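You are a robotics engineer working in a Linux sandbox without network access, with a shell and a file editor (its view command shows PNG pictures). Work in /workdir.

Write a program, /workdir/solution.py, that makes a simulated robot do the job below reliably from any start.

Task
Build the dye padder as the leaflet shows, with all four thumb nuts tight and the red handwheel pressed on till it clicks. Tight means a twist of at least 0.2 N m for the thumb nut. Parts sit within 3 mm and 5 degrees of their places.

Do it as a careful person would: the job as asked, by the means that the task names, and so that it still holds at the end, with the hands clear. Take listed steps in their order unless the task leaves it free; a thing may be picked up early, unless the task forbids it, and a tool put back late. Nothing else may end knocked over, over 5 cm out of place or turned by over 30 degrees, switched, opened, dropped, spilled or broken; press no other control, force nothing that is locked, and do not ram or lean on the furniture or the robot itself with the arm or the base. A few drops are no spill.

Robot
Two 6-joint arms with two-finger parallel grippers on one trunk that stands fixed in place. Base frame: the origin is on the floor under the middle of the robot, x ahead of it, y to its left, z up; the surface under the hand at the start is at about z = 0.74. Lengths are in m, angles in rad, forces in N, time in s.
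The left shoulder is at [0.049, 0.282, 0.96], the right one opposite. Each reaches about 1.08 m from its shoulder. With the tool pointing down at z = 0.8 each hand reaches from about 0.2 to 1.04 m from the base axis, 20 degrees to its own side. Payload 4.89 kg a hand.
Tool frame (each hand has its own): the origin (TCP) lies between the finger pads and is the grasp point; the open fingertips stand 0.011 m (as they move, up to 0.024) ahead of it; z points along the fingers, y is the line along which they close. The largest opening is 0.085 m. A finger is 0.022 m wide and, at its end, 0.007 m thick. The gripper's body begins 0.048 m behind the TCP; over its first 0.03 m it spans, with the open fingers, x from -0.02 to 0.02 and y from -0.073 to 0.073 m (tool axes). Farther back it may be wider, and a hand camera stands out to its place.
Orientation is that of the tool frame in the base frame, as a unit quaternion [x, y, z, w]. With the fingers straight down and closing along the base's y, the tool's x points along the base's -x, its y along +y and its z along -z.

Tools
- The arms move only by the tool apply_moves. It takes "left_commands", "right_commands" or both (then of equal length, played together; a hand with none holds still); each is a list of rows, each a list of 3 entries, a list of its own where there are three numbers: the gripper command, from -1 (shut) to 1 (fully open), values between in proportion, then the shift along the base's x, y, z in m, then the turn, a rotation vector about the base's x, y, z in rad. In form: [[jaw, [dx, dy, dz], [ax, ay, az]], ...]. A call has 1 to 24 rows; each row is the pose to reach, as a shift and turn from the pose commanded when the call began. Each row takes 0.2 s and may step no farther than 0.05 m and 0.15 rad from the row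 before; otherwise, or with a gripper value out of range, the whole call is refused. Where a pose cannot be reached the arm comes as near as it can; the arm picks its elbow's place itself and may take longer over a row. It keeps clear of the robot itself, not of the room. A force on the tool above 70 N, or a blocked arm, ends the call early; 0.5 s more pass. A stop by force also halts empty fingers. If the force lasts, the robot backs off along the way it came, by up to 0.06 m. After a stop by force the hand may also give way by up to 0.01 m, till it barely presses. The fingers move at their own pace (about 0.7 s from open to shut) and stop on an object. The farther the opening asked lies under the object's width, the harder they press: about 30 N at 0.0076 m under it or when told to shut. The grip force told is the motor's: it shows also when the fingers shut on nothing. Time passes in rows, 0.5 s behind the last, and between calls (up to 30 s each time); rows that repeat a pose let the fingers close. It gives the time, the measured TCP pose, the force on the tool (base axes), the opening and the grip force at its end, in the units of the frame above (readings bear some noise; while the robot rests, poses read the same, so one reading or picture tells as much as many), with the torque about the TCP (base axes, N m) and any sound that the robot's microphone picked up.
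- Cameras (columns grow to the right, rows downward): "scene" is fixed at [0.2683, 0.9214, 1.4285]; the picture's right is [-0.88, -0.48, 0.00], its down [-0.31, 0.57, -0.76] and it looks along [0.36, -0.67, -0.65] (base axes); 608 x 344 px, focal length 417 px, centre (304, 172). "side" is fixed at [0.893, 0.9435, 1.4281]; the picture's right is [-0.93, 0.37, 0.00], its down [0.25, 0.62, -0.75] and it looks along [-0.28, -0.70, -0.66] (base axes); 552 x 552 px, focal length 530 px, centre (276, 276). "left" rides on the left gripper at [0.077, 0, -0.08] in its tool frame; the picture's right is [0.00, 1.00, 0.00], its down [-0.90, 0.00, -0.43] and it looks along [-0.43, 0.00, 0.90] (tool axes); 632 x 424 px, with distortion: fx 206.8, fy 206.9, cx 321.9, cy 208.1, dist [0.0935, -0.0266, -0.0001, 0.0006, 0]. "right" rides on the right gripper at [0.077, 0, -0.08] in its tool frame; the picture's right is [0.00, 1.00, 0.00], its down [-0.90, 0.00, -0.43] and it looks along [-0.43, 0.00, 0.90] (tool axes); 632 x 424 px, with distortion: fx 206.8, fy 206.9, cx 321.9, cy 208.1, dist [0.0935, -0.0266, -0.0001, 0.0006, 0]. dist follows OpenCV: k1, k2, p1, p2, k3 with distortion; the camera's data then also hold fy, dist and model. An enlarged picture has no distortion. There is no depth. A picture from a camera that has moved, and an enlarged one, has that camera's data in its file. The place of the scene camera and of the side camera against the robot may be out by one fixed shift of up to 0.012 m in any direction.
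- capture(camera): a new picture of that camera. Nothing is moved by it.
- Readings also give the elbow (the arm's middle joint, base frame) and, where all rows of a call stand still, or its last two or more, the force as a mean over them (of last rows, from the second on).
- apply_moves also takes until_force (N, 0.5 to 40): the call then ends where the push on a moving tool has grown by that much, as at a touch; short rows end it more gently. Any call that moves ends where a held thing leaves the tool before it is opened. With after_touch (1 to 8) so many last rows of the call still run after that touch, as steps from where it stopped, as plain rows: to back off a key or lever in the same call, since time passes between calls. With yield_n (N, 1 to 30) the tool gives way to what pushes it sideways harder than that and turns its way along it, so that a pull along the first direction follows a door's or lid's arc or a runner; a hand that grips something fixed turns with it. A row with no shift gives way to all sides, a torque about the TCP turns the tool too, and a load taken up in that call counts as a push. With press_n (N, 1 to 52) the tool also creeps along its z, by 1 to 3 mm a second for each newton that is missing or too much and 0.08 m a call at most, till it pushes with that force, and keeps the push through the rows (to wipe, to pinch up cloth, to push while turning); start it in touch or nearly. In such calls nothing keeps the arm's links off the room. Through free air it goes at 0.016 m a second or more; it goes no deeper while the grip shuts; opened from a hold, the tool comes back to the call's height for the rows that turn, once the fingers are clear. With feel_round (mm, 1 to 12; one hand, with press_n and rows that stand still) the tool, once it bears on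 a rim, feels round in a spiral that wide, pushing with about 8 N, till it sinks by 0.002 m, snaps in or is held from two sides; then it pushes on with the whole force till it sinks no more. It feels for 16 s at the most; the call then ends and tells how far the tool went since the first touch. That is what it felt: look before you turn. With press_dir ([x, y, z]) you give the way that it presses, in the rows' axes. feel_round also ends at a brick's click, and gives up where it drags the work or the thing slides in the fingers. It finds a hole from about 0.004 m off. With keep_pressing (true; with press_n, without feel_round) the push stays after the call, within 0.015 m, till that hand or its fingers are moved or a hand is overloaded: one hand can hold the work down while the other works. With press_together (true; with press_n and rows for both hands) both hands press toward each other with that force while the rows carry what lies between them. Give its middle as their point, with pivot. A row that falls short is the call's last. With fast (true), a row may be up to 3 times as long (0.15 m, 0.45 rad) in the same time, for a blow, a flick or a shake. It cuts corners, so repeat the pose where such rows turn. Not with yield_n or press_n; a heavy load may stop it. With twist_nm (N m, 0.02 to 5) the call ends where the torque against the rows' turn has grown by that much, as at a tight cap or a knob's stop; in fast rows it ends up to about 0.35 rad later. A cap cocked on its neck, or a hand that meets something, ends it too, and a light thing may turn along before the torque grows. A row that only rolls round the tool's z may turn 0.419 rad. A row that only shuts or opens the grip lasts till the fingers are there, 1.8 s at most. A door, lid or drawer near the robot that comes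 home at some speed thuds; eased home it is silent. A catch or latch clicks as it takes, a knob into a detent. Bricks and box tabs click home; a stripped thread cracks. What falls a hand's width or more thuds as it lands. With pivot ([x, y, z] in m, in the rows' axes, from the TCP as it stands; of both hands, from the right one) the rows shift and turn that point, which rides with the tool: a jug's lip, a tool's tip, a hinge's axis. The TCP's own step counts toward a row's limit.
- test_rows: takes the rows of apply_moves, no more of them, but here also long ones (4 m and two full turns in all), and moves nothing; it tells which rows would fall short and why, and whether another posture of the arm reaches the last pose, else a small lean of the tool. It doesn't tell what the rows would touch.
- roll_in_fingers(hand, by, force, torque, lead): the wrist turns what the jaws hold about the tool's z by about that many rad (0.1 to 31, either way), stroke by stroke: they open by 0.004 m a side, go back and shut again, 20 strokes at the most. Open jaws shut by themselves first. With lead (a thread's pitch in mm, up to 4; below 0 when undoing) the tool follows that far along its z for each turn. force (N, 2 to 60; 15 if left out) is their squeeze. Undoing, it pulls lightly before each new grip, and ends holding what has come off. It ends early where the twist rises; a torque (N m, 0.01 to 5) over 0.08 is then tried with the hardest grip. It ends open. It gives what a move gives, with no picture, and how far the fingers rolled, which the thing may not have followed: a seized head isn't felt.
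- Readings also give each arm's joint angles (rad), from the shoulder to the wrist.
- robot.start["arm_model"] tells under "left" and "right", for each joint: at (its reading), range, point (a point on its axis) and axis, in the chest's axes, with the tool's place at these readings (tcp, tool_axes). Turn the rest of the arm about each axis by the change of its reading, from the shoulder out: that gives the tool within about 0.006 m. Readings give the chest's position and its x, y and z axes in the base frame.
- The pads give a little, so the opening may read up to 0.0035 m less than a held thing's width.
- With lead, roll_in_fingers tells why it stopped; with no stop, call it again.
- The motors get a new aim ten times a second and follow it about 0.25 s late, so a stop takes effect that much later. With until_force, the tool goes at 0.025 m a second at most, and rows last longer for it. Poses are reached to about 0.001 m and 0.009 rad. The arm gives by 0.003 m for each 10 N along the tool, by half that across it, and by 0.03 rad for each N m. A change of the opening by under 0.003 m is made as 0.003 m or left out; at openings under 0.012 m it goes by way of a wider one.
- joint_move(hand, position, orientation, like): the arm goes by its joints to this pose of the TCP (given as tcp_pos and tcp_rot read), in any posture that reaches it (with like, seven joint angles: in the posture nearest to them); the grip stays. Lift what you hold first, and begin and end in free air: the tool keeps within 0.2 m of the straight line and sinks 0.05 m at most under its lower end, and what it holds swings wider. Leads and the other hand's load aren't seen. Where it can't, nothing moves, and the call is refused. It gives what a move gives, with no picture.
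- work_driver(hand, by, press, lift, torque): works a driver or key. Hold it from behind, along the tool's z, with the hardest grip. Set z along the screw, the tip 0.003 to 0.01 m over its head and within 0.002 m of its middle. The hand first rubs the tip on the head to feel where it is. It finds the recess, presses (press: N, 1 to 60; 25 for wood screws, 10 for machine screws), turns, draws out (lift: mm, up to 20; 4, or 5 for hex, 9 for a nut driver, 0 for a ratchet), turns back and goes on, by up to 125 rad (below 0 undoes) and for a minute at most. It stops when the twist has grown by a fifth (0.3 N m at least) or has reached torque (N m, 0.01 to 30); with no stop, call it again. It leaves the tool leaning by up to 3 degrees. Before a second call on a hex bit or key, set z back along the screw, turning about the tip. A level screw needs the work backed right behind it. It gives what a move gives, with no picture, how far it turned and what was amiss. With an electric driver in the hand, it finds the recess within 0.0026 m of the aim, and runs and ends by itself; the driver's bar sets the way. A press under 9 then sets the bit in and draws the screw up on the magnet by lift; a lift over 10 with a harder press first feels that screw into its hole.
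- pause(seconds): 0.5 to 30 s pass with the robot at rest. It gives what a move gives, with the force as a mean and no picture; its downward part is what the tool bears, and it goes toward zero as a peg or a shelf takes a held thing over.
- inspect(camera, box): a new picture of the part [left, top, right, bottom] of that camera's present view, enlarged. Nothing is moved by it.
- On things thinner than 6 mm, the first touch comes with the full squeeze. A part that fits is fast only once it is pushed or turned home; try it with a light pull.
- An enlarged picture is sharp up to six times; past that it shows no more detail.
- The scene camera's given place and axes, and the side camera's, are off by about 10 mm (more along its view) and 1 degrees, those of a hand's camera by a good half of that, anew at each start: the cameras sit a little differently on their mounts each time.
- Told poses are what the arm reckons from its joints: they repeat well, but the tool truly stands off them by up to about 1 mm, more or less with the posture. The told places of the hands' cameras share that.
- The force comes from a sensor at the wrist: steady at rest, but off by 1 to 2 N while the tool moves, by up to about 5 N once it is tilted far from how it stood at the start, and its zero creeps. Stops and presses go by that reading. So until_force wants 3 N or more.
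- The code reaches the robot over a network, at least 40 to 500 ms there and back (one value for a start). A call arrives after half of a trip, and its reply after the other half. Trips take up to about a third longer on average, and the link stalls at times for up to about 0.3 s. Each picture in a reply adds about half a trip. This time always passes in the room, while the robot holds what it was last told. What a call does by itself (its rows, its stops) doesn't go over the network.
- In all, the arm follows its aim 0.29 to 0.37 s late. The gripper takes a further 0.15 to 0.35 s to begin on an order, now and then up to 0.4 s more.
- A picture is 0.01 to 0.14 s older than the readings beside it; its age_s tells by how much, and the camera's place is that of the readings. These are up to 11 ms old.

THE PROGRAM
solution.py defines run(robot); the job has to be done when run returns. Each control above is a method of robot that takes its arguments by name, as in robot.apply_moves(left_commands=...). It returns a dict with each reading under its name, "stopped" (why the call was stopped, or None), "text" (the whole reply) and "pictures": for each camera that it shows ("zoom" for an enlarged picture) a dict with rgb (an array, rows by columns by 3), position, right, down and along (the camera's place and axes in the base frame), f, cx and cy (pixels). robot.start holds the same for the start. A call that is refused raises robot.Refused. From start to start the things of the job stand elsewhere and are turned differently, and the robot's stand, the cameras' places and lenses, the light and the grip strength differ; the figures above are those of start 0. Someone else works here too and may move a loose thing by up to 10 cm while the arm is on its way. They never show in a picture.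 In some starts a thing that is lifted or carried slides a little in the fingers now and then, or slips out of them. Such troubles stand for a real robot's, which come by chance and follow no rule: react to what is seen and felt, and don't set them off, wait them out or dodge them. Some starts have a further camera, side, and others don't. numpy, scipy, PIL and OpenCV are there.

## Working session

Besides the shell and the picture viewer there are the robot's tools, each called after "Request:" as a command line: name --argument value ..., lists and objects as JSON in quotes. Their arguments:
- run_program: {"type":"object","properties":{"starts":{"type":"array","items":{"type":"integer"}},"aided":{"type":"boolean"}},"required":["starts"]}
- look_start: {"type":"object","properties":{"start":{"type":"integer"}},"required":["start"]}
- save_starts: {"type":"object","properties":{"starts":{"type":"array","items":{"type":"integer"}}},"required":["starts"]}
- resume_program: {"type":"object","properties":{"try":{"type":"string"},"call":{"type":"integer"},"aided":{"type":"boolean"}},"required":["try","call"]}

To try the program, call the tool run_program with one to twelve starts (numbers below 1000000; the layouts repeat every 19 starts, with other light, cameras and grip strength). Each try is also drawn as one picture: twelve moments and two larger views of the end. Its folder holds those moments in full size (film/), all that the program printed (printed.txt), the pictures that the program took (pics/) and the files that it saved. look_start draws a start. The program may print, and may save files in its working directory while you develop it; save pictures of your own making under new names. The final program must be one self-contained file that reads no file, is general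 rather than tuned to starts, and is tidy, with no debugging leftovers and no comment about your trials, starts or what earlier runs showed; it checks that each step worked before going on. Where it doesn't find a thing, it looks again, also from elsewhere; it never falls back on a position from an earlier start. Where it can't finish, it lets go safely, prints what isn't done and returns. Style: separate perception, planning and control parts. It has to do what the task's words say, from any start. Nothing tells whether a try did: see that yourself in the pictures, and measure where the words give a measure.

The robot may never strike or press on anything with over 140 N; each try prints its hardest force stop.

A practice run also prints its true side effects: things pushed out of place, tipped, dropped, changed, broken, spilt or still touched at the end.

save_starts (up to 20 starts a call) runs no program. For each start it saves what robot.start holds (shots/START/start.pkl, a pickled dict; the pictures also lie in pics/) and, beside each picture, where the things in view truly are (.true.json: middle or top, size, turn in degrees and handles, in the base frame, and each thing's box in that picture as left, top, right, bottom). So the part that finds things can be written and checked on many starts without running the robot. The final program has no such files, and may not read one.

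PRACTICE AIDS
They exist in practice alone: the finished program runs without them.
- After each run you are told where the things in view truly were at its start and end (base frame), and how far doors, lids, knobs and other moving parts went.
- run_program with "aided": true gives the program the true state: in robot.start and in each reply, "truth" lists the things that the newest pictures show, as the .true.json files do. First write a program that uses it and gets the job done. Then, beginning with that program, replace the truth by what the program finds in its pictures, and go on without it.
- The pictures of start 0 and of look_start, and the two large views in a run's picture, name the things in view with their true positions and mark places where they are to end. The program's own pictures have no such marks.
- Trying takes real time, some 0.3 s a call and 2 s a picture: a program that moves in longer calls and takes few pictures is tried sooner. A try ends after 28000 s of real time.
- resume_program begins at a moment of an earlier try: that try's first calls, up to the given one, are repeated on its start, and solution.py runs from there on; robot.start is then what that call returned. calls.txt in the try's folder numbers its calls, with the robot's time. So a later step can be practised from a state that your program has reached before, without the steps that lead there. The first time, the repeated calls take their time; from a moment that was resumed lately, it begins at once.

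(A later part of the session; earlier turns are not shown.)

```bash
cd /workdir; python3 -c "
import numpy, scipy, cv2, PIL; print(numpy.__version__, scipy.__version__, cv2.__version__, PIL.__version__)
try:
    import matplotlib; print('mpl')
except Exception as e: print(e)
"; which gcc g++ cc; mkdir -p v; python3 -c "
import pickle, cv2, numpy as np
ims=[]
for i in range(19):
    s=pickle.load(open(f'shots/{i}/start.pkl','rb'))
    ims.append(s['pictures']['scene']['rgb'])
    print(i, s['left_tcp_pos'], s['right_tcp_pos'], s['chest position'], list(s['pictures']), s['pictures']['scene']['position'], s['pictures']['scene']['rgb'].shape, s['pictures']['scene']['f'], s['pictures']['left']['f'], s['pictures']['left']['rgb'].shape)
for k in range(0,19,6):
    t=[cv2.resize(i,(608,344)) for i in ims[k:k+6]]
    while len(t)<6: t.append(np.zeros_like(t[0]))
    cv2.imwrite(f'v/scenes{k}.png', np.vstack([np.hstack(t[j:j+2]) for j in (0,2,4)])[:,:,::-1])
"
python3 -c "
import json,glob
for i in range(19):
    print('---',i)
    seen={}
    for c in ['scene','left','right','side']:
        for t in json.load(open(f'shots/{i}/pics/000_{c}.true.json'))['things']:
            seen[(t['name'],tuple(t['centre']))]=t
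    for t in seen.values(): print('  ',t['name'][:14],t['centre'],t['yaw'],t['tilt'], end=';')
    print()
"
```

```text
2.3.5 1.16.1 4.12.0 12.3.0
No module named 'matplotlib'
0 [0.5456, 0.2466, 1.0296] [0.6837, -0.319, 1.0153] [-0.0, -0.0, 0.9601] ['scene', 'right', 'left', 'side'] [0.2683 0.9214 1.4285] (344, 608, 3) 417.0 206.8 (424, 632, 3)
1 [0.6079, 0.3355, 1.0404] [0.6677, -0.2045, 1.0499] [-0.0001, 0.0, 0.9599] ['scene', 'right', 'left', 'side'] [0.2466 0.9437 1.4739] (344, 608, 3) 398.8 206.8 (424, 632, 3)
2 [0.5736, 0.4106, 1.0742] [0.6982, -0.2261, 0.9936] [-0.0, 0.0001, 0.9601] ['scene', 'right', 'left', 'side'] [ 0.1479 -0.1706  1.6365] (344, 608, 3) 462.4 206.8 (424, 632, 3)
3 [0.5181, 0.2149, 1.0845] [0.5465, -0.1254, 1.0756] [0.0003, -0.0001, 0.96] ['scene', 'right', 'left', 'side'] [0.1927 0.9915 1.39  ] (344, 608, 3) 465.4 206.8 (424, 632, 3)
4 [0.5035, 0.3214, 0.9873] [0.5472, -0.1226, 1.0784] [0.0001, 0.0001, 0.9598] ['scene', 'right', 'left', 'side'] [0.3453 1.0164 1.4349] (344, 608, 3) 392.7 206.8 (424, 632, 3)
5 [0.6103, 0.39, 1.0273] [0.5355, -0.1651, 1.0502] [0.0, -0.0001, 0.96] ['scene', 'right', 'left', 'side'] [0.2242 0.9142 1.4358] (344, 608, 3) 406.3 206.8 (424, 632, 3)
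6 [0.6826, 0.3451, 1.0394] [0.6126, -0.1977, 0.9907] [-0.0001, 0.0001, 0.9601] ['scene', 'right', 'left', 'side'] [ 0.9306 -0.2677  1.6423] (344, 608, 3) 368.5 206.8 (424, 632, 3)
7 [0.5732, 0.2915, 1.0253] [0.6435, -0.2364, 1.0016] [-0.0001, -0.0, 0.96] ['scene', 'right', 'left', 'side'] [0.0026 0.8255 1.4565] (344, 608, 3) 471.5 206.8 (424, 632, 3)
8 [0.5995, 0.3355, 1.0869] [0.5701, -0.2012, 1.0766] [0.0, 0.0, 0.9599] ['scene', 'right', 'left', 'side'] [ 0.7637 -0.3848  1.6934] (344, 608, 3) 361.7 206.8 (424, 632, 3)
9 [0.5063, 0.2407, 1.0845] [0.6541, -0.2553, 1.0089] [0.0001, -0.0001, 0.9599] ['scene', 'right', 'left', 'side'] [ 0.2407 -0.3501  1.5509] (344, 608, 3) 409.6 206.8 (424, 632, 3)
10 [0.5598, 0.3741, 1.074] [0.6181, -0.2196, 1.0768] [0.0001, 0.0001, 0.96] ['scene', 'right', 'left', 'side'] [ 0.8889 -0.4511  1.601 ] (344, 608, 3) 329.4 206.8 (424, 632, 3)
11 [0.6853, 0.3215, 0.9981] [0.5302, -0.1818, 1.022] [0.0, -0.0003, 0.96] ['scene', 'right', 'left', 'side'] [0.1333 0.7786 1.4836] (344, 608, 3) 472.6 206.8 (424, 632, 3)
12 [0.6713, 0.4382, 1.0068] [0.53, -0.1825, 1.0639] [0.0001, -0.0, 0.9598] ['scene', 'right', 'left', 'side'] [ 0.1549 -0.2083  1.5042] (344, 608, 3) 465.9 206.8 (424, 632, 3)
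13 [0.6563, 0.3829, 1.0001] [0.631, -0.1534, 1.0602] [-0.0002, 0.0001, 0.96] ['scene', 'right', 'left', 'side'] [ 0.1681 -0.1579  1.6729] (344, 608, 3) 472.6 206.8 (424, 632, 3)
14 [0.6105, 0.3102, 1.0711] [0.5965, -0.2034, 1.0435] [0.0001, 0.0001, 0.9598] ['scene', 'right', 'left', 'side'] [ 0.118  -0.2875  1.5471] (344, 608, 3) 472.6 206.8 (424, 632, 3)
15 [0.6721, 0.4421, 0.9979] [0.6571, -0.1645, 1.0205] [0.0, -0.0, 0.9601] ['scene', 'right', 'left', 'side'] [ 0.1554 -0.2287  1.6634] (344, 608, 3) 414.3 206.8 (424, 632, 3)
16 [0.5309, 0.1794, 0.9919] [0.5414, -0.3328, 0.9909] [-0.0, -0.0001, 0.9601] ['scene', 'right', 'left', 'side'] [0.0535 0.8484 1.4294] (344, 608, 3) 472.6 206.8 (424, 632, 3)
17 [0.5129, 0.2252, 1.0103] [0.678, -0.3519, 1.0127] [-0.0001, 0.0002, 0.96] ['scene', 'right', 'left', 'side'] [ 0.2559 -0.4095  1.5972] (344, 608, 3) 442.3 206.8 (424, 632, 3)
18 [0.5348, 0.1676, 1.0487] [0.7087, -0.2973, 1.0249] [0.0001, 0.0, 0.96] ['scene', 'right', 'left', 'side'] [0.0543 0.7675 1.399 ] (344, 608, 3) 413.5 206.8 (424, 632, 3)
--- 0
   padder base [0.585, 0.237, 0.81] 58.0 0;   dye trough [0.829, 0.609, 0.759] 177.0 5;   dip bar [0.746, 0.461, 0.754] 90.0 90;   bottom bearing [0.791, 0.095, 0.75] -91.0 90;   bottom bearing [0.666, -0.198, 0.766] -144.0 0;   double bearing [0.755, -0.04, 0.768] -113.0 0;   double bearing [0.768, -0.089, 0.768] -90.0 0;   cap bearing bl [0.768, -0.139, 0.757] -90.0 0;   cap bearing bl [0.768, -0.189, 0.757] -90.0 0;   black roller [0.638, 0.54, 0.77] -180.0 90;   orange roller [0.571, 0.55, 0.77] -180.0 90;   spring buffer [0.723, 0.061, 0.758] 73.0 0;   spring buffer [0.558, 0.06, 0.758] 127.0 0;   spring buffer [0.627, 0.049, 0.758] -85.0 0;   spring buffer [0.78, 0.009, 0.758] -158.0 0;   thumb nut [0.552, -0.036, 0.755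] 74.0 0;
--- 1
   padder base [0.626, 0.236, 0.81] -91.0 0;   dye trough [0.76, 0.654, 0.759] -135.0 5;   dip bar [0.703, 0.441, 0.754] 96.0 90;   bottom bearing [0.496, 0.064, 0.758] 125.0 0;   bottom bearing [0.721, -0.005, 0.766] -87.0 0;   double bearing [0.724, -0.055, 0.768] -87.0 0;   double bearing [0.726, -0.105, 0.768] -87.0 0;   cap bearing bl [0.621, -0.188, 0.758] -11.0 10;   cap bearing bl [0.731, -0.205, 0.757] -87.0 0;   black roller [0.588, 0.508, 0.77] -174.0 90;   orange roller [0.521, 0.511, 0.77] -174.0 90;   spring buffer [0.485, -0.136, 0.749] -88.0 90;   spring buffer [0.575, -0.106, 0.758] 42.0 0;   spring buffer [0.631, 0.045, 0.758] -39.0 0;   spring buffer [0.529, -0.067, 0.758] -105.0 0;   thumb nut [0.633, -0.004, 0.755] 117.0 0;
--- 2
   padder base [0.586, 0.287, 0.81] 127.0 0;   dye trough [0.778, 0.677, 0.76] -179.0 0;   dip bar [0.746, 0.511, 0.754] 90.0 90;   bottom bearing [0.768, 0.105, 0.766] -90.0 0;   bottom bearing [0.768, 0.055, 0.766] -90.0 0;   double bearing [0.768, 0.005, 0.768] -90.0 0;   double bearing [0.768, -0.045, 0.768] -90.0 0;   cap bearing bl [0.768, -0.095, 0.757] -90.0 0;   cap bearing bl [0.689, -0.184, 0.75] -86.0 90;   black roller [0.639, 0.589, 0.77] -180.0 90;   orange roller [0.572, 0.6, 0.77] -180.0 90;   spring buffer [0.65, -0.067, 0.758] -144.0 0;   spring buffer [0.602, 0.078, 0.758] -117.0 0;   spring buffer [0.534, -0.001, 0.749] 91.0 90;   spring buffer [0.704, -0.051, 0.758] -173.0 0;   thumb nut [0.668, 0.085, 0.755] -90.0 0;
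--- 3
   padder base [0.607, 0.27, 0.81] -21.0 0;   dye trough [0.789, 0.646, 0.76] 87.0 0;   dip bar [0.761, 0.458, 0.754] 89.0 90;   bottom bearing [0.757, 0.068, 0.766] -86.0 0;   bottom bearing [0.791, 0.0, 0.766] -18.0 0;   double bearing [0.621, -0.132, 0.768] -11.0 0;   double bearing [0.556, -0.075, 0.768] -168.0 0;   cap bearing bl [0.748, -0.104, 0.757] 164.0 0;   cap bearing bl [0.784, -0.224, 0.75] -88.0 90;   black roller [0.654, 0.538, 0.77] 179.0 90;   orange roller [0.587, 0.549, 0.77] 179.0 90;   spring buffer [0.542, 0.055, 0.758] -176.0 0;   spring buffer [0.679, 0.07, 0.758] 39.0 0;   spring buffer [0.621, -0.058, 0.758] -41.0 0;   spring buffer [0.804, -0.07, 0.758] -14.0 0;   thumb nut [0.617, 0.082, 0.75] 172.0 46;
--- 4
   padder base [0.812, 0.305, 0.81] -98.0 0;   dye trough [0.899, 0.677, 0.76] -58.0 0;   dip bar [0.846, 0.503, 0.754] 96.0 90;   bottom bearing [0.884, 0.129, 0.766] 21.0 0;   bottom bearing [0.876, 0.065, 0.766] -89.0 0;   double bearing [0.877, 0.015, 0.768] -89.0 0;   double bearing [0.878, -0.035, 0.768] -89.0 0;   cap bearing bl [0.88, -0.085, 0.757] -89.0 0;   cap bearing bl [0.881, -0.135, 0.757] -89.0 0;   black roller [0.732, 0.571, 0.77] -174.0 90;   orange roller [0.664, 0.575, 0.77] -174.0 90;   spring buffer [0.752, 0.034, 0.758] -149.0 0;   spring buffer [0.642, 0.125, 0.75] 171.0 0;   spring buffer [0.667, 0.001, 0.758] 94.0 0;   spring buffer [0.828, 0.099, 0.758] -149.0 0;   thumb nut [0.804, 0.019, 0.755] -71.0 0;
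--- 5
   padder base [0.721, 0.337, 0.81] -174.0 0;   dye trough [0.783, 0.626, 0.76] -89.0 0;   dip bar [0.738, 0.509, 0.754] 89.0 90;   bottom bearing [0.768, 0.105, 0.766] -90.0 0;   bottom bearing [0.768, 0.055, 0.766] -90.0 0;   double bearing [0.768, 0.005, 0.768] -90.0 0;   double bearing [0.794, -0.096, 0.768] 164.0 0;   cap bearing bl [0.684, -0.095, 0.757] -96.0 0;   cap bearing bl [0.731, -0.172, 0.755] 17.0 9;   black roller [0.633, 0.59, 0.77] 179.0 90;   orange roller [0.566, 0.602, 0.77] 179.0 90;   spring buffer [0.581, -0.047, 0.758] 166.0 0;   spring buffer [0.602, 0.091, 0.758] -176.0 0;   spring buffer [0.693, 0.142, 0.749] 1.0 90;   spring buffer [0.531, -0.005, 0.749] 92.0 90;   thumb nut [0.697, 0.064, 0.755] 42.0 0;
--- 6
   padder base [0.711, 0.261, 0.81] -18.0 0;   dye trough [0.817, 0.618, 0.759] -99.0 6;   dip bar [0.747, 0.456, 0.754] 92.0 90;   bottom bearing [0.768, 0.055, 0.766] -90.0 0;   bottom bearing [0.768, 0.005, 0.766] -90.0 0;   double bearing [0.768, -0.045, 0.768] -90.0 0;   double bearing [0.768, -0.095, 0.768] -90.0 0;   cap bearing bl [0.768, -0.145, 0.757] -90.0 0;   cap bearing bl [0.768, -0.195, 0.757] -90.0 0;   black roller [0.636, 0.53, 0.77] -178.0 90;   orange roller [0.569, 0.538, 0.77] -178.0 90;   spring buffer [0.633, 0.091, 0.749] -4.0 90;   spring buffer [0.694, 0.089, 0.749] -178.0 90;   spring buffer [0.613, 0.028, 0.758] 92.0 0;   spring buffer [0.551, -0.077, 0.758] -134.0 0;   thumb nut [0.572, -0.01, 0.755] -35.0 0;
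--- 7
   padder base [0.595, 0.257, 0.81] -33.0 0;   dye trough [0.77, 0.663, 0.76] -165.0 5;   dip bar [0.696, 0.461, 0.754] 90.0 90;   bottom bearing [0.718, 0.055, 0.766] -90.0 0;   bottom bearing [0.718, 0.005, 0.766] -90.0 0;   double bearing [0.718, -0.045, 0.768] -90.0 0;   double bearing [0.63, -0.078, 0.768] -176.0 0;   cap bearing bl [0.718, -0.145, 0.757] -90.0 0;   cap bearing bl [0.718, -0.195, 0.757] -90.0 0;   black roller [0.589, 0.539, 0.77] 180.0 90;   orange roller [0.522, 0.55, 0.77] -180.0 90;   spring buffer [0.528, 0.092, 0.749] 6.0 90;   spring buffer [0.477, 0.01, 0.749] -85.0 90;   spring buffer [0.523, -0.096, 0.758] 79.0 0;   spring buffer [0.474, -0.112, 0.749] -84.0 90;   thumb nut [0.598, 0.065, 0.755] 127.0 0;
--- 8
   padder base [0.639, 0.256, 0.81] -148.0 0;   dye trough [0.875, 0.589, 0.76] 141.0 0;   dip bar [0.846, 0.461, 0.754] 90.0 90;   bottom bearing [0.832, 0.079, 0.765] 155.0 10;   bottom bearing [0.901, 0.001, 0.766] -84.0 0;   double bearing [0.818, -0.032, 0.768] -172.0 0;   double bearing [0.868, -0.095, 0.768] -90.0 0;   cap bearing bl [0.928, -0.135, 0.755] 100.0 10;   cap bearing bl [0.903, -0.22, 0.755] 60.0 13;   black roller [0.739, 0.539, 0.77] -180.0 90;   orange roller [0.672, 0.55, 0.77] 180.0 90;   spring buffer [0.773, -0.085, 0.758] 111.0 0;   spring buffer [0.661, -0.106, 0.758] 83.0 0;   spring buffer [0.739, -0.008, 0.758] 17.0 0;   spring buffer [0.756, -0.192, 0.758] -67.0 0;   thumb nut [0.725, 0.046, 0.755] 147.0 0;
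--- 9
   padder base [0.749, 0.171, 0.81] 152.0 0;   dye trough [0.808, 0.56, 0.76] 11.0 0;   dip bar [0.804, 0.381, 0.754] 93.0 90;   bottom bearing [0.835, 0.002, 0.766] -93.0 0;   bottom bearing [0.832, -0.048, 0.766] -93.0 0;   double bearing [0.829, -0.098, 0.768] -93.0 0;   double bearing [0.826, -0.148, 0.768] -93.0 0;   cap bearing bl [0.682, -0.037, 0.757] -164.0 0;   cap bearing bl [0.82, -0.247, 0.757] -93.0 0;   black roller [0.693, 0.455, 0.77] -177.0 90;   orange roller [0.626, 0.462, 0.77] -177.0 90;   spring buffer [0.598, -0.067, 0.749] -99.0 90;   spring buffer [0.685, -0.132, 0.758] -178.0 0;   spring buffer [0.625, -0.033, 0.758] 4.0 0;   spring buffer [0.625, -0.125, 0.758] 97.0 0;   thumb nut [0.66, -0.17, 0.755] -172.0 0;
--- 10
   padder base [0.628, 0.253, 0.81] 85.0 0;   dye trough [0.872, 0.663, 0.76] 126.0 0;   dip bar [0.8, 0.459, 0.754] 88.0 90;   bottom bearing [0.819, 0.099, 0.75] -127.0 90;   bottom bearing [0.801, -0.017, 0.766] 125.0 0;   double bearing [0.775, -0.221, 0.767] 21.0 10;   double bearing [0.818, -0.095, 0.768] -90.0 0;   cap bearing bl [0.868, -0.154, 0.756] -93.0 10;   cap bearing bl [0.855, -0.219, 0.755] 133.0 12;   black roller [0.696, 0.542, 0.77] 178.0 90;   orange roller [0.629, 0.555, 0.77] 178.0 90;   spring buffer [0.675, -0.006, 0.758] -92.0 0;   spring buffer [0.584, 0.089, 0.749] 36.0 90;   spring buffer [0.709, 0.005, 0.758] 8.0 0;   spring buffer [0.867, -0.01, 0.758] 65.0 0;   thumb nut [0.589, 0.013, 0.748] -14.0 11;
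--- 11
   padder base [0.699, 0.279, 0.81] -108.0 0;   dye trough [0.86, 0.665, 0.76] 1.0 0;   dip bar [0.836, 0.504, 0.754] 86.0 90;   bottom bearing [0.812, 0.11, 0.766] -128.0 0;   bottom bearing [0.727, -0.029, 0.766] 176.0 0;   double bearing [0.789, -0.089, 0.768] -178.0 0;   double bearing [0.883, -0.04, 0.768] -98.0 0;   cap bearing bl [0.868, -0.095, 0.757] -90.0 0;   cap bearing bl [0.868, -0.145, 0.757] -90.0 0;   black roller [0.734, 0.59, 0.77] 176.0 90;   orange roller [0.668, 0.604, 0.77] 176.0 90;   spring buffer [0.639, -0.067, 0.75] 7.0 0;   spring buffer [0.634, 0.111, 0.749] 91.0 90;   spring buffer [0.89, 0.049, 0.758] 15.0 0;   spring buffer [0.689, -0.02, 0.758] -136.0 0;   thumb nut [0.641, 0.034, 0.75] -80.0 49;
--- 12
   padder base [0.706, 0.291, 0.81] -95.0 0;   dye trough [0.855, 0.639, 0.76] 58.0 0;   dip bar [0.791, 0.506, 0.754] 90.0 90;   bottom bearing [0.565, 0.044, 0.75] -40.0 90;   bottom bearing [0.818, 0.055, 0.766] -90.0 0;   double bearing [0.818, 0.005, 0.768] -90.0 0;   double bearing [0.818, -0.045, 0.768] -90.0 0;   cap bearing bl [0.818, -0.095, 0.757] -90.0 0;   cap bearing bl [0.805, -0.158, 0.757] -78.0 0;   black roller [0.683, 0.585, 0.77] -180.0 90;   orange roller [0.616, 0.595, 0.77] -180.0 90;   spring buffer [0.574, 0.127, 0.749] 78.0 90;   spring buffer [0.801, 0.14, 0.749] -5.0 90;   spring buffer [0.606, -0.057, 0.758] 75.0 0;   spring buffer [0.732, -0.151, 0.758] 17.0 0;   thumb nut [0.687, 0.085, 0.755] -165.0 0;
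--- 13
   padder base [0.567, 0.307, 0.81] -32.0 0;   dye trough [0.736, 0.671, 0.76] -64.0 0;   dip bar [0.702, 0.504, 0.754] 92.0 90;   bottom bearing [0.716, 0.106, 0.766] -89.0 0;   bottom bearing [0.717, 0.056, 0.766] -89.0 0;   double bearing [0.718, 0.006, 0.768] -89.0 0;   double bearing [0.719, -0.044, 0.768] -89.0 0;   cap bearing bl [0.718, -0.109, 0.757] -69.0 0;   cap bearing bl [0.69, -0.182, 0.75] -4.0 90;   black roller [0.592, 0.58, 0.77] -178.0 90;   orange roller [0.525, 0.589, 0.77] -178.0 90;   spring buffer [0.557, 0.064, 0.758] 148.0 0;   spring buffer [0.576, -0.005, 0.758] -64.0 0;   spring buffer [0.479, 0.072, 0.749] 94.0 90;   spring buffer [0.531, -0.011, 0.758] 18.0 0;   thumb nut [0.64, 0.08, 0.755] -133.0 0;
--- 14
   padder base [0.615, 0.289, 0.81] 64.0 0;   dye trough [0.733, 0.733, 0.759] 105.0 5;   dip bar [0.692, 0.494, 0.754] 86.0 90;   bottom bearing [0.718, 0.105, 0.766] -90.0 0;   bottom bearing [0.718, 0.055, 0.766] -90.0 0;   double bearing [0.718, 0.005, 0.768] -90.0 0;   double bearing [0.718, -0.045, 0.768] -90.0 0;   cap bearing bl [0.49, 0.105, 0.756] 79.0 10;   cap bearing bl [0.72, -0.182, 0.75] -85.0 90;   black roller [0.59, 0.581, 0.77] 176.0 90;   orange roller [0.524, 0.596, 0.77] 176.0 90;   spring buffer [0.579, 0.069, 0.758] -135.0 0;   spring buffer [0.655, -0.181, 0.749] 4.0 90;   spring buffer [0.758, -0.111, 0.758] 143.0 0;   spring buffer [0.639, -0.043, 0.758] 177.0 0;   thumb nut [0.598, -0.001, 0.755] -61.0 0;
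--- 15
   padder base [0.516, 0.275, 0.81] 151.0 0;   dye trough [0.764, 0.734, 0.758] 126.0 6;   dip bar [0.708, 0.485, 0.754] 96.0 90;   bottom bearing [0.718, 0.09, 0.766] -93.0 0;   bottom bearing [0.716, 0.04, 0.766] -93.0 0;   double bearing [0.713, -0.01, 0.768] -93.0 0;   double bearing [0.711, -0.06, 0.768] -93.0 0;   cap bearing bl [0.708, -0.11, 0.757] -93.0 0;   cap bearing bl [0.749, -0.168, 0.757] -104.0 0;   black roller [0.592, 0.552, 0.77] -174.0 90;   orange roller [0.525, 0.555, 0.77] -174.0 90;   spring buffer [0.643, 0.129, 0.749] 177.0 90;   spring buffer [0.513, 0.078, 0.758] 142.0 0;   spring buffer [0.48, 0.02, 0.749] 91.0 90;   spring buffer [0.508, 0.002, 0.758] 49.0 0;   thumb nut [0.575, 0.076, 0.755] -151.0 0;
--- 16
   padder base [0.532, 0.145, 0.81] 132.0 0;   dye trough [0.746, 0.561, 0.76] 87.0 0;   dip bar [0.7, 0.343, 0.754] 90.0 90;   bottom bearing [0.607, -0.16, 0.766] -84.0 0;   bottom bearing [0.726, -0.094, 0.766] -95.0 0;   double bearing [0.722, -0.144, 0.768] -95.0 0;   double bearing [0.717, -0.194, 0.768] -95.0 0;   cap bearing bl [0.713, -0.244, 0.757] -95.0 0;   cap bearing bl [0.725, -0.314, 0.756] 46.0 14;   black roller [0.593, 0.423, 0.77] 180.0 90;   orange roller [0.526, 0.433, 0.77] 180.0 90;   spring buffer [0.572, -0.266, 0.758] 125.0 0;   spring buffer [0.502, -0.189, 0.758] 143.0 0;   spring buffer [0.578, -0.075, 0.758] -118.0 0;   spring buffer [0.77, -0.046, 0.758] 171.0 0;   thumb nut [0.647, -0.054, 0.755] 103.0 0;
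--- 17
   padder base [0.642, 0.169, 0.81] -94.0 0;   dye trough [0.89, 0.591, 0.76] -143.0 5;   dip bar [0.859, 0.357, 0.754] 92.0 90;   bottom bearing [0.9, -0.037, 0.766] 121.0 0;   bottom bearing [0.868, -0.095, 0.766] -90.0 0;   double bearing [0.868, -0.145, 0.768] -90.0 0;   double bearing [0.712, -0.05, 0.768] -29.0 0;   cap bearing bl [0.868, -0.245, 0.757] -90.0 0;   cap bearing bl [0.845, -0.302, 0.757] 131.0 0;   black roller [0.749, 0.431, 0.77] -178.0 90;   orange roller [0.681, 0.439, 0.77] -178.0 90;   spring buffer [0.766, -0.047, 0.758] -81.0 0;   spring buffer [0.792, -0.142, 0.758] 71.0 0;   spring buffer [0.649, -0.155, 0.758] -34.0 0;   spring buffer [0.625, -0.286, 0.749] -94.0 90;   thumb nut [0.821, -0.019, 0.75] -30.0 46;
--- 18
   padder base [0.615, 0.187, 0.81] -147.0 0;   dye trough [0.715, 0.515, 0.76] -167.0 0;   dip bar [0.703, 0.388, 0.754] 92.0 90;   bottom bearing [0.743, 0.01, 0.766] -81.0 0;   bottom bearing [0.624, -0.247, 0.766] 154.0 0;   double bearing [0.736, -0.062, 0.768] -4.0 0;   double bearing [0.718, -0.145, 0.768] -90.0 0;   cap bearing bl [0.77, -0.195, 0.756] 89.0 10;   cap bearing bl [0.718, -0.245, 0.757] -90.0 0;   black roller [0.593, 0.463, 0.77] -178.0 90;   orange roller [0.526, 0.471, 0.77] -178.0 90;   spring buffer [0.488, -0.213, 0.75] 68.0 0;   spring buffer [0.488, -0.037, 0.75] 12.0 0;   spring buffer [0.632, -0.051, 0.758] 41.0 0;   spring buffer [0.645, 0.045, 0.749] 5.0 90;   thumb nut [0.584, -0.027, 0.755] 35.0 0;which: no gcc in (/usr/local/sbin:/usr/local/bin:/usr/sbin:/usr/bin:/sbin:/bin)
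which: no g++ in (/usr/local/sbin:/usr/local/bin:/usr/sbin:/usr/bin:/sbin:/bin)
which: no cc in (/usr/local/sbin:/usr/local/bin:/usr/sbin:/usr/bin:/sbin:/bin)
```

View /workdir/v/scenes0.png

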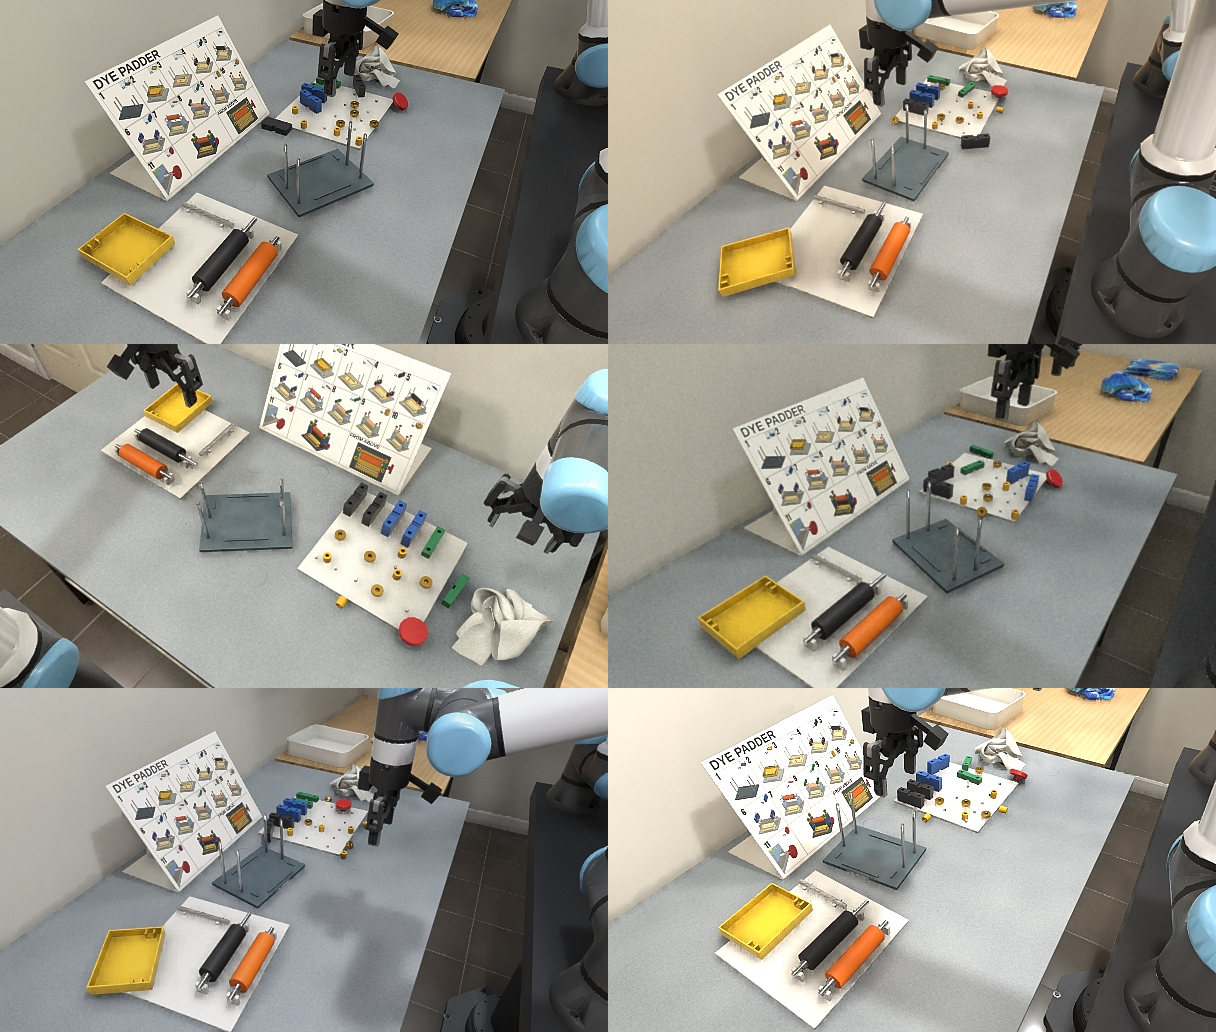

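View /workdir/v/scenes6.png

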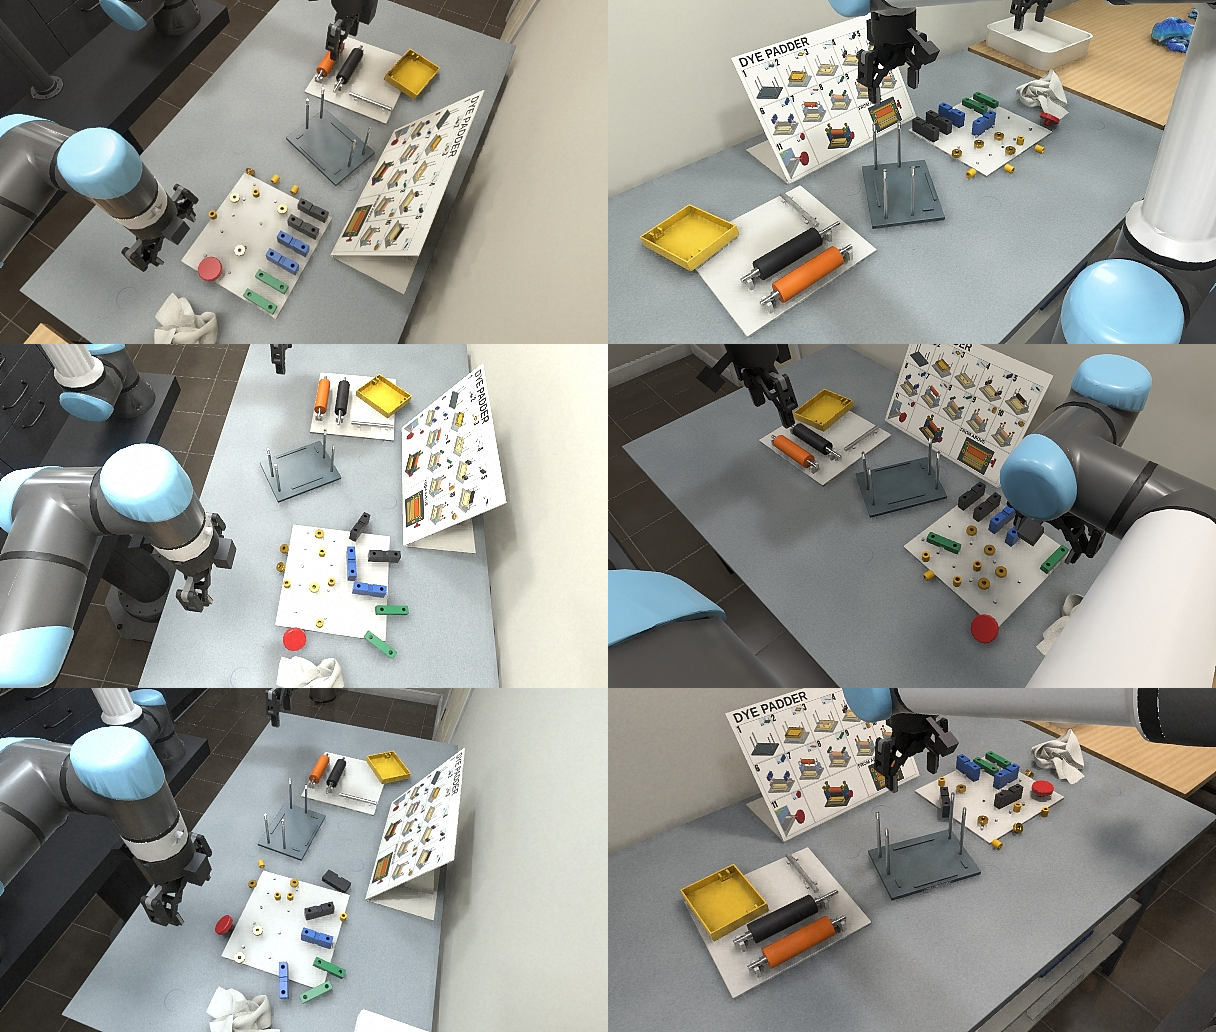

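```bash
cd /workdir; cat > solution.py <<'EOF'
import numpy as np, cv2, pickle
from scipy.spatial.transform import Rotation as R
def run(robot):
    s = robot.start
    print(s.get('truth'))
    # look at the leaflet with the left hand: tilt forward
    Rd = R.from_quat([0,1,0,0])
    Rt = R.from_rotvec([0,-0.55,0])*Rd
    r = robot.joint_move(hand='left', position=[0.68,0.24,1.06], orientation=list(Rt.as_quat()))
    print(r['text'])
    r = robot.capture(camera='left')
    print(r['text'], r.keys())
    for box in ([150,20,330,150],[300,20,480,150],[150,120,330,250],[300,120,480,250]):
        r = robot.inspect(camera='left', box=box)
        print(r['text'], {k:(v.shape if k=='rgb' else v) for k,v in r['pictures']['zoom'].items()})
EOF
```

```text
(no output)
```

Request:
run_program --starts '[0]' --aided true

```text
start 0: the program ran to its end; ended at 3 s after 6 calls; force stops 0; side effects: none; picture: runs/002_start0/film.png
truly, at the start (base frame, m): padder base middle [0.585, 0.237, 0.81], turned 58.0 degrees; dye trough middle [0.829, 0.609, 0.759], turned 177.0 degrees; dip bar middle [0.746, 0.461, 0.754], turned 90.0 degrees; bottom bearing block middle [0.791, 0.095, 0.75], turned -91.0 degrees; bottom bearing block middle [0.666, -0.198, 0.766], turned -144.0 degrees; double bearing block middle [0.755, -0.04, 0.768], turned -113.0 degrees; double bearing block middle [0.768, -0.089, 0.768], turned -90.0 degrees; cap bearing block middle [0.768, -0.139, 0.757], turned -90.0 degrees; cap bearing block middle [0.768, -0.189, 0.757], turned -90.0 degrees; black roller middle [0.638, 0.54, 0.77], turned -180.0 degrees; orange roller middle [0.571, 0.55, 0.77], turned -180.0 degrees; spring buffer middle [0.723, 0.061, 0.758],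 turned 73.0 degrees; spring buffer middle [0.558, 0.06, 0.758], turned 127.0 degrees; spring buffer middle [0.627, 0.049, 0.758], turned -85.0 degrees; spring buffer middle [0.78, 0.009, 0.758], turned -158.0 degrees; thumb nut middle [0.552, -0.036, 0.755], turned 74.0 degrees
truly, at the end (base frame, m): padder base middle [0.585, 0.237, 0.81], turned 58.0 degrees; dye trough middle [0.829, 0.609, 0.759], turned 177.0 degrees; dip bar middle [0.746, 0.461, 0.754], turned 90.0 degrees; bottom bearing block middle [0.791, 0.095, 0.75], turned -91.0 degrees; bottom bearing block middle [0.666, -0.198, 0.766], turned -144.0 degrees; double bearing block middle [0.755, -0.04, 0.768], turned -113.0 degrees; double bearing block middle [0.768, -0.089, 0.768], turned -90.0 degrees; cap bearing block middle [0.768, -0.139, 0.757], turned -90.0 degrees; cap bearing block middle [0.768, -0.189, 0.757], turned -90.0 degrees; black roller middle [0.638, 0.54, 0.77], turned -180.0 degrees; orange roller middle [0.571, 0.55, 0.77], turned -180.0 degrees; spring buffer middle [0.723, 0.061, 0.758], turned 73.0 degrees; spring buffer middle [0.558, 0.06, 0.758], turned 127.0 degrees; spring buffer middle [0.627, 0.049, 0.758], turned -85.0 degrees; spring buffer middle [0.78, 0.009, 0.758], turned -158.0 degrees; thumb nut middle [0.552, -0.036, 0.755], turned 74.0 degrees
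yaw': 127.0, 'tilt': 0, 'foot_top_z': [0.748, 0.768]}, {'name': 'spring buffer', 'centre': [0.627, 0.049, 0.758], 'size': [0.018, 0.018, 0.02], 'yaw': -85.0, 'tilt': 0, 'foot_top_z': [0.748, 0.768]}, {'name': 'spring buffer', 'centre': [0.78, 0.009, 0.758], 'size': [0.018, 0.018, 0.02], 'yaw': -158.0, 'tilt': 0, 'foot_top_z': [0.748, 0.768]}, {'name': 'thumb nut', 'centre': [0.552, -0.036, 0.755], 'size': [0.026, 0.026, 0.014], 'yaw': 74.0, 'tilt': 0, 'foot_top_z': [0.748, 0.762]}]
t: 1.8
left_tcp_pos: [0.6801, 0.2399, 1.0599]
left_tcp_rot: [-0.001, 0.963, -0.001, 0.269]
left_ft_force: [-1.1, 0.0, 0.1]
left_moment: [-0.09, -0.12, 0.01]
left_gripper_width: 0.0853
left_grasp_force: 0.0
left_joint angles: [0.093, 0.161, 0.0, 1.843, 2.546, 1.618, 0.08]
left_elbow: [0.1271, 0.407, 1.38]
right_tcp_pos: [0.6837, -0.3191, 1.0153]
right_tcp_rot: [0.0, 1.0, 0.0, 0.0]
right_ft_force: [0.0, -0.1, 0.1]
right_moment: [0.0, 0.01, -0.01]
right_gripper_width: 0.0853
right_grasp_force: 0.1
right_joint angles: [-0.054, 0.335, 0.0, 1.506, 1.84, 1.571, -0.054]
right_elbow: [0.2, -0.4201, 1.3612]
chest position: [-0.0, -0.0, 0.9601]
chest axes: [[1.0, 0.0, 0.0], [0.0, 1.0, 0.0], [0.0, 0.0, 1.0]]
taken dict_keys(['stopped', 'text', 'taken', 'truth', 'pictures'])
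3.43 times; it has an f, cx and cy of its own {'position': array([0.5725, 0.24  , 1.0887]), 'right': array([-5.e-04,  1.e+00, -1.e-03]), 'down': array([0.5476, 0.0012, 0.8367]), 'along': array([ 8.367e-01, -1.000e-04, -5.476e-01]), 'f': 708.7, 'cx': 582.5, 'cy': 610.6, 'age_s': 0.039, 'rgb': (421, 632, 3)}
3.43 times; it has an f, cx and cy of its own {'position': array([0.5725, 0.24  , 1.0888]), 'right': array([-5.0e-04,  1.0e+00, -1.1e-03]), 'down': array([0.5474, 0.0012, 0.8368]), 'along': array([ 8.368e-01, -1.000e-04, -5.474e-01]), 'f': 710.2, 'cx': 94.2, 'cy': 611.6, 'age_s': 0.044, 'rgb': (421, 632, 3)}
3.28 times; it has an f, cx and cy of its own {'position': array([0.5725, 0.2401, 1.0888]), 'right': array([-6.0e-04,  1.0e+00, -1.2e-03]), 'down': array([0.5474, 0.0013, 0.8369]), 'along': array([ 8.369e-01, -2.000e-04, -5.474e-01]), 'f': 678.4, 'cx': 571.8, 'cy': 284.4, 'age_s': 0.036, 'rgb': (421, 632, 3)}
3.28 times; it has an f, cx and cy of its own {'position': array([0.5725, 0.2401, 1.0888]), 'right': array([-5.0e-04,  1.0e+00, -1.1e-03]), 'down': array([0.5474, 0.0013, 0.8369]), 'along': array([ 8.369e-01, -2.000e-04, -5.474e-01]), 'f': 678.9, 'cx': 103.2, 'cy': 284.2, 'age_s': 0.032, 'rgb': (421, 632, 3)}
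```

```bash
cd /workdir; ls -R runs/002_start0; cat runs/002_start0/calls.txt
```

```text
runs/002_start0:
calls.txt
film
film.png
pics
printed.txt
solution.py

runs/002_start0/film:
00_0s.png
01_0s.png
02_0s.png
03_0s.png
04_0s.png
05_0s.png
06_3s.png
07_3s.png
08_3s.png
09_3s.png
10_3s.png
11_3s.png

runs/002_start0/pics:
000_left.json
000_left.png
000_right.json
000_right.png
000_scene.json
000_scene.png
000_side.json
000_side.png
002_left.json
002_left.png
003_zoom.json
003_zoom.png
004_zoom.json
004_zoom.png
005_zoom.json
005_zoom.png
006_zoom.json
006_zoom.png
1 1.8 s joint_move
2 2.0 s capture
3 2.2 s inspect
4 2.5 s inspect
5 2.7 s inspect
6 3.0 s inspect
```

View /workdir/runs/002_start0/film.png

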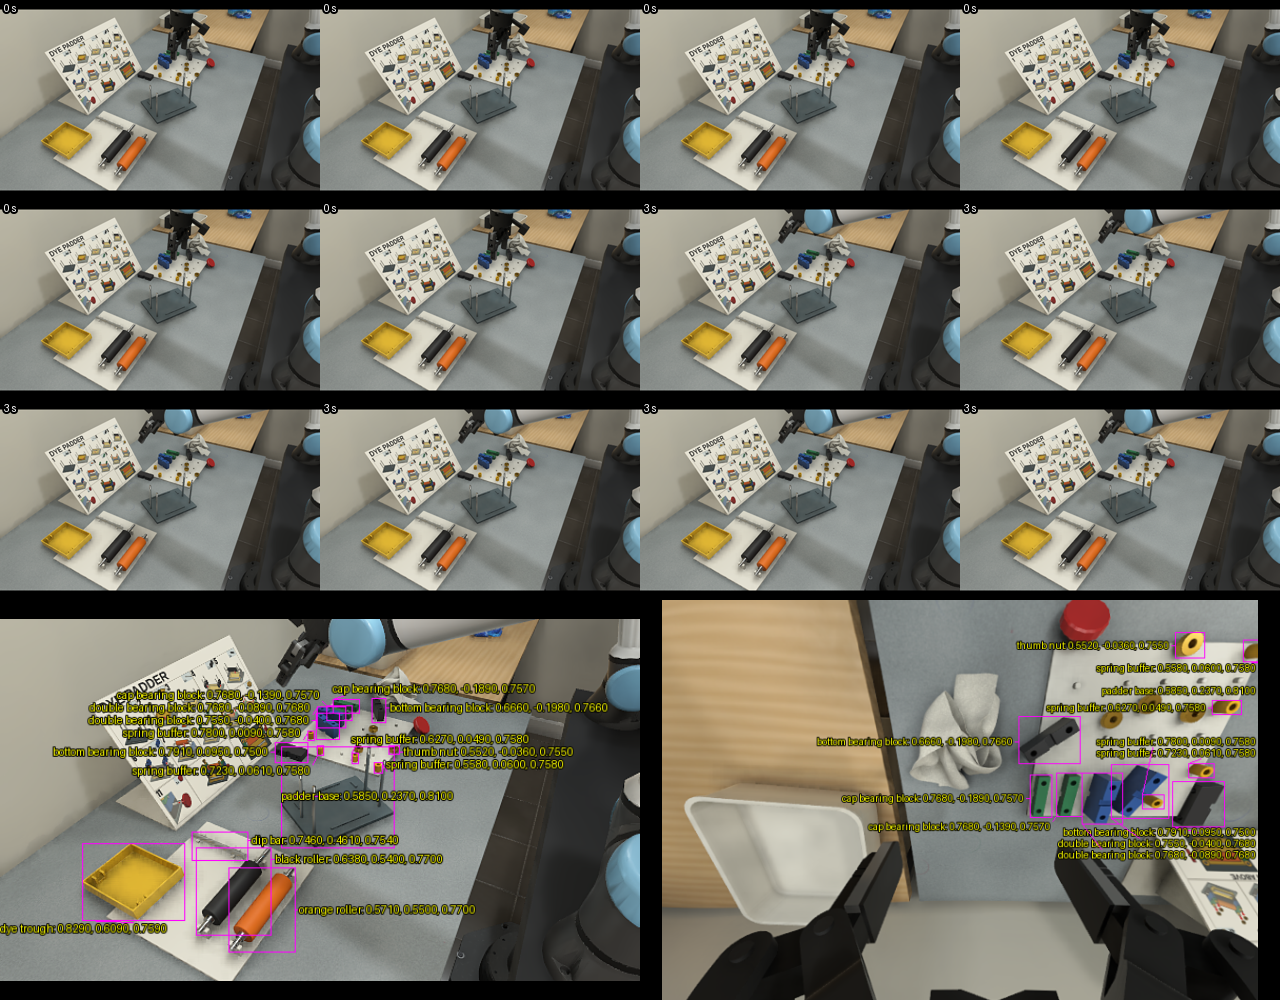

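```bash
cd /workdir; python3 -c "
import cv2, numpy as np
d='runs/002_start0/pics/'
z=[cv2.imread(d+f'00{i}_zoom.png') for i in (3,4,5,6)]
im=np.vstack([np.hstack(z[:2]),np.hstack(z[2:])])
cv2.imwrite('v/a.png', im[::-1,::-1])
"
```

```text
(no output)
```

View /workdir/runs/002_start0/pics/002_left.png

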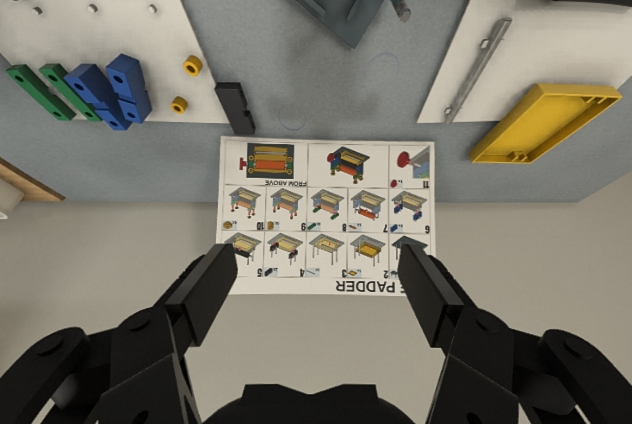

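View /workdir/v/a.png

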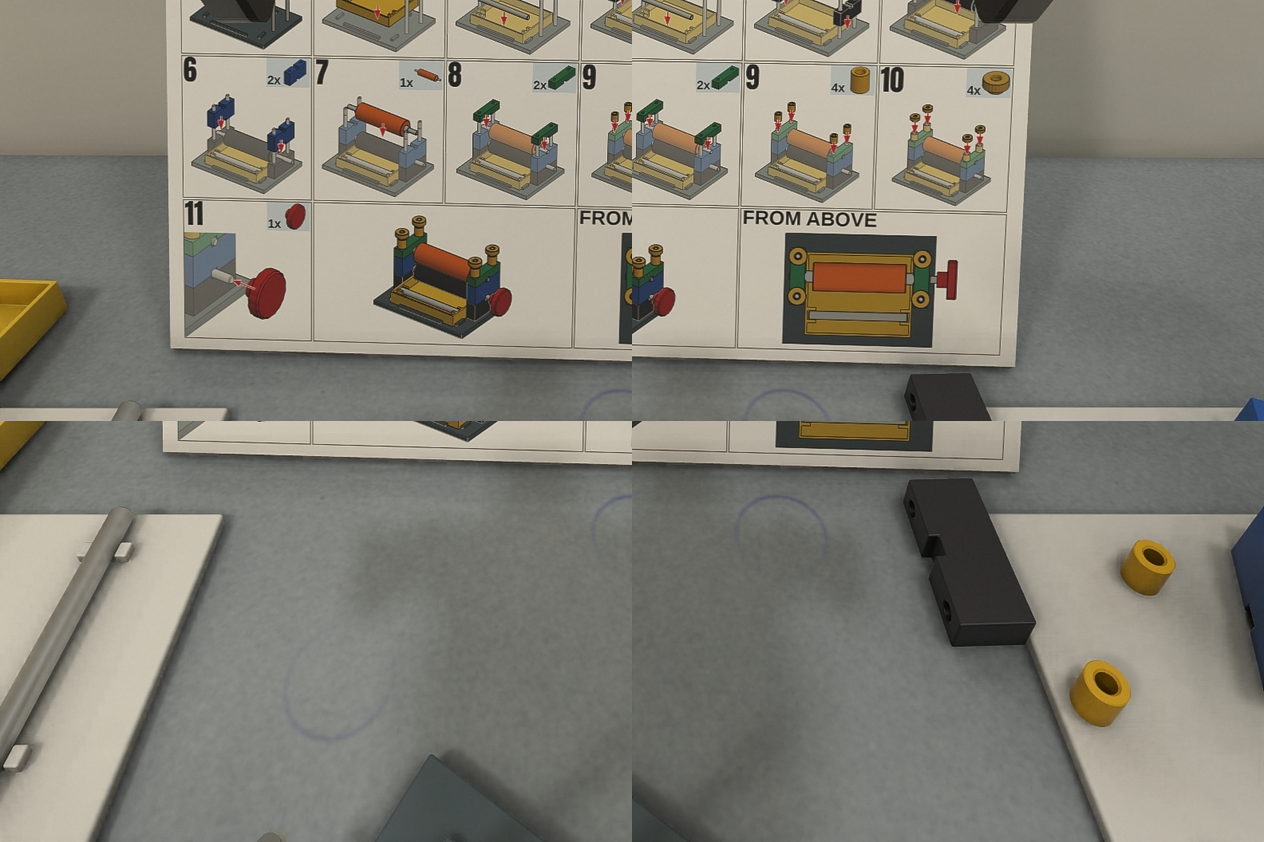

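```bash
cd /workdir; cat > solution.py <<'EOF'
import numpy as np, cv2, pickle
from scipy.spatial.transform import Rotation as R
def proj(p, X):
    d=np.asarray(X)-p['position']; x=d@p['right']/(d@p['along']); y=d@p['down']/(d@p['along'])
    r2=x*x+y*y; k=1+0.0935*r2-0.0266*r2*r2
    return p['cx']+p['f']*x*k, p['cy']+p['f']*y*k
def run(robot):
    Rd = R.from_quat([0,1,0,0])
    Rt = R.from_rotvec([0,-0.75,0])*Rd
    r = robot.joint_move(hand='left', position=[0.76,0.24,1.02], orientation=list(Rt.as_quat()))
    r = robot.capture(camera='left')
    for y in (50,110,170):
        for x in (170,270,370):
            r = robot.inspect(camera='left', box=[x,y,x+105,y+70])
    def look(hand, pos, yaw, pts, w=105):
        Rt = R.from_rotvec([0,0,yaw])*Rd
        r = robot.joint_move(hand=hand, position=pos, orientation=list(Rt.as_quat()))
        p = robot.capture(camera=hand)['pictures'][hand]
        for X in pts:
            u,v = proj(p,X)
            r = robot.inspect(camera=hand, box=[int(u-w/2),int(v-w/3),int(u+w/2),int(v+w/3)])
    look('left',[0.64,0.24,1.0],0,[[0.585,0.237,0.75]],260)
    look('left',[0.80,0.60,0.92],0,[[0.829,0.609,0.76]],260)
    look('left',[0.60,0.54,0.92],0,[[0.6,0.54,0.77]],360)
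    look('left',[0.60,0.44,0.88],0,[[0.6,0.44,0.77]],160)
    look('left',[0.60,0.64,0.88],0,[[0.6,0.64,0.77]],160)
    look('left',[0.76,0.46,0.90],0,[[0.746,0.46,0.754]],260)
    look('right',[0.58,-0.2,0.88],0,[[0.52,-0.2,0.76],[0.552,-0.036,0.755]],130)
    look('right',[0.76,-0.12,0.89],0,[[0.768,-0.16,0.757],[0.76,-0.07,0.77],[0.666,-0.198,0.766]],200)
EOF
```

```text
(no output)
```

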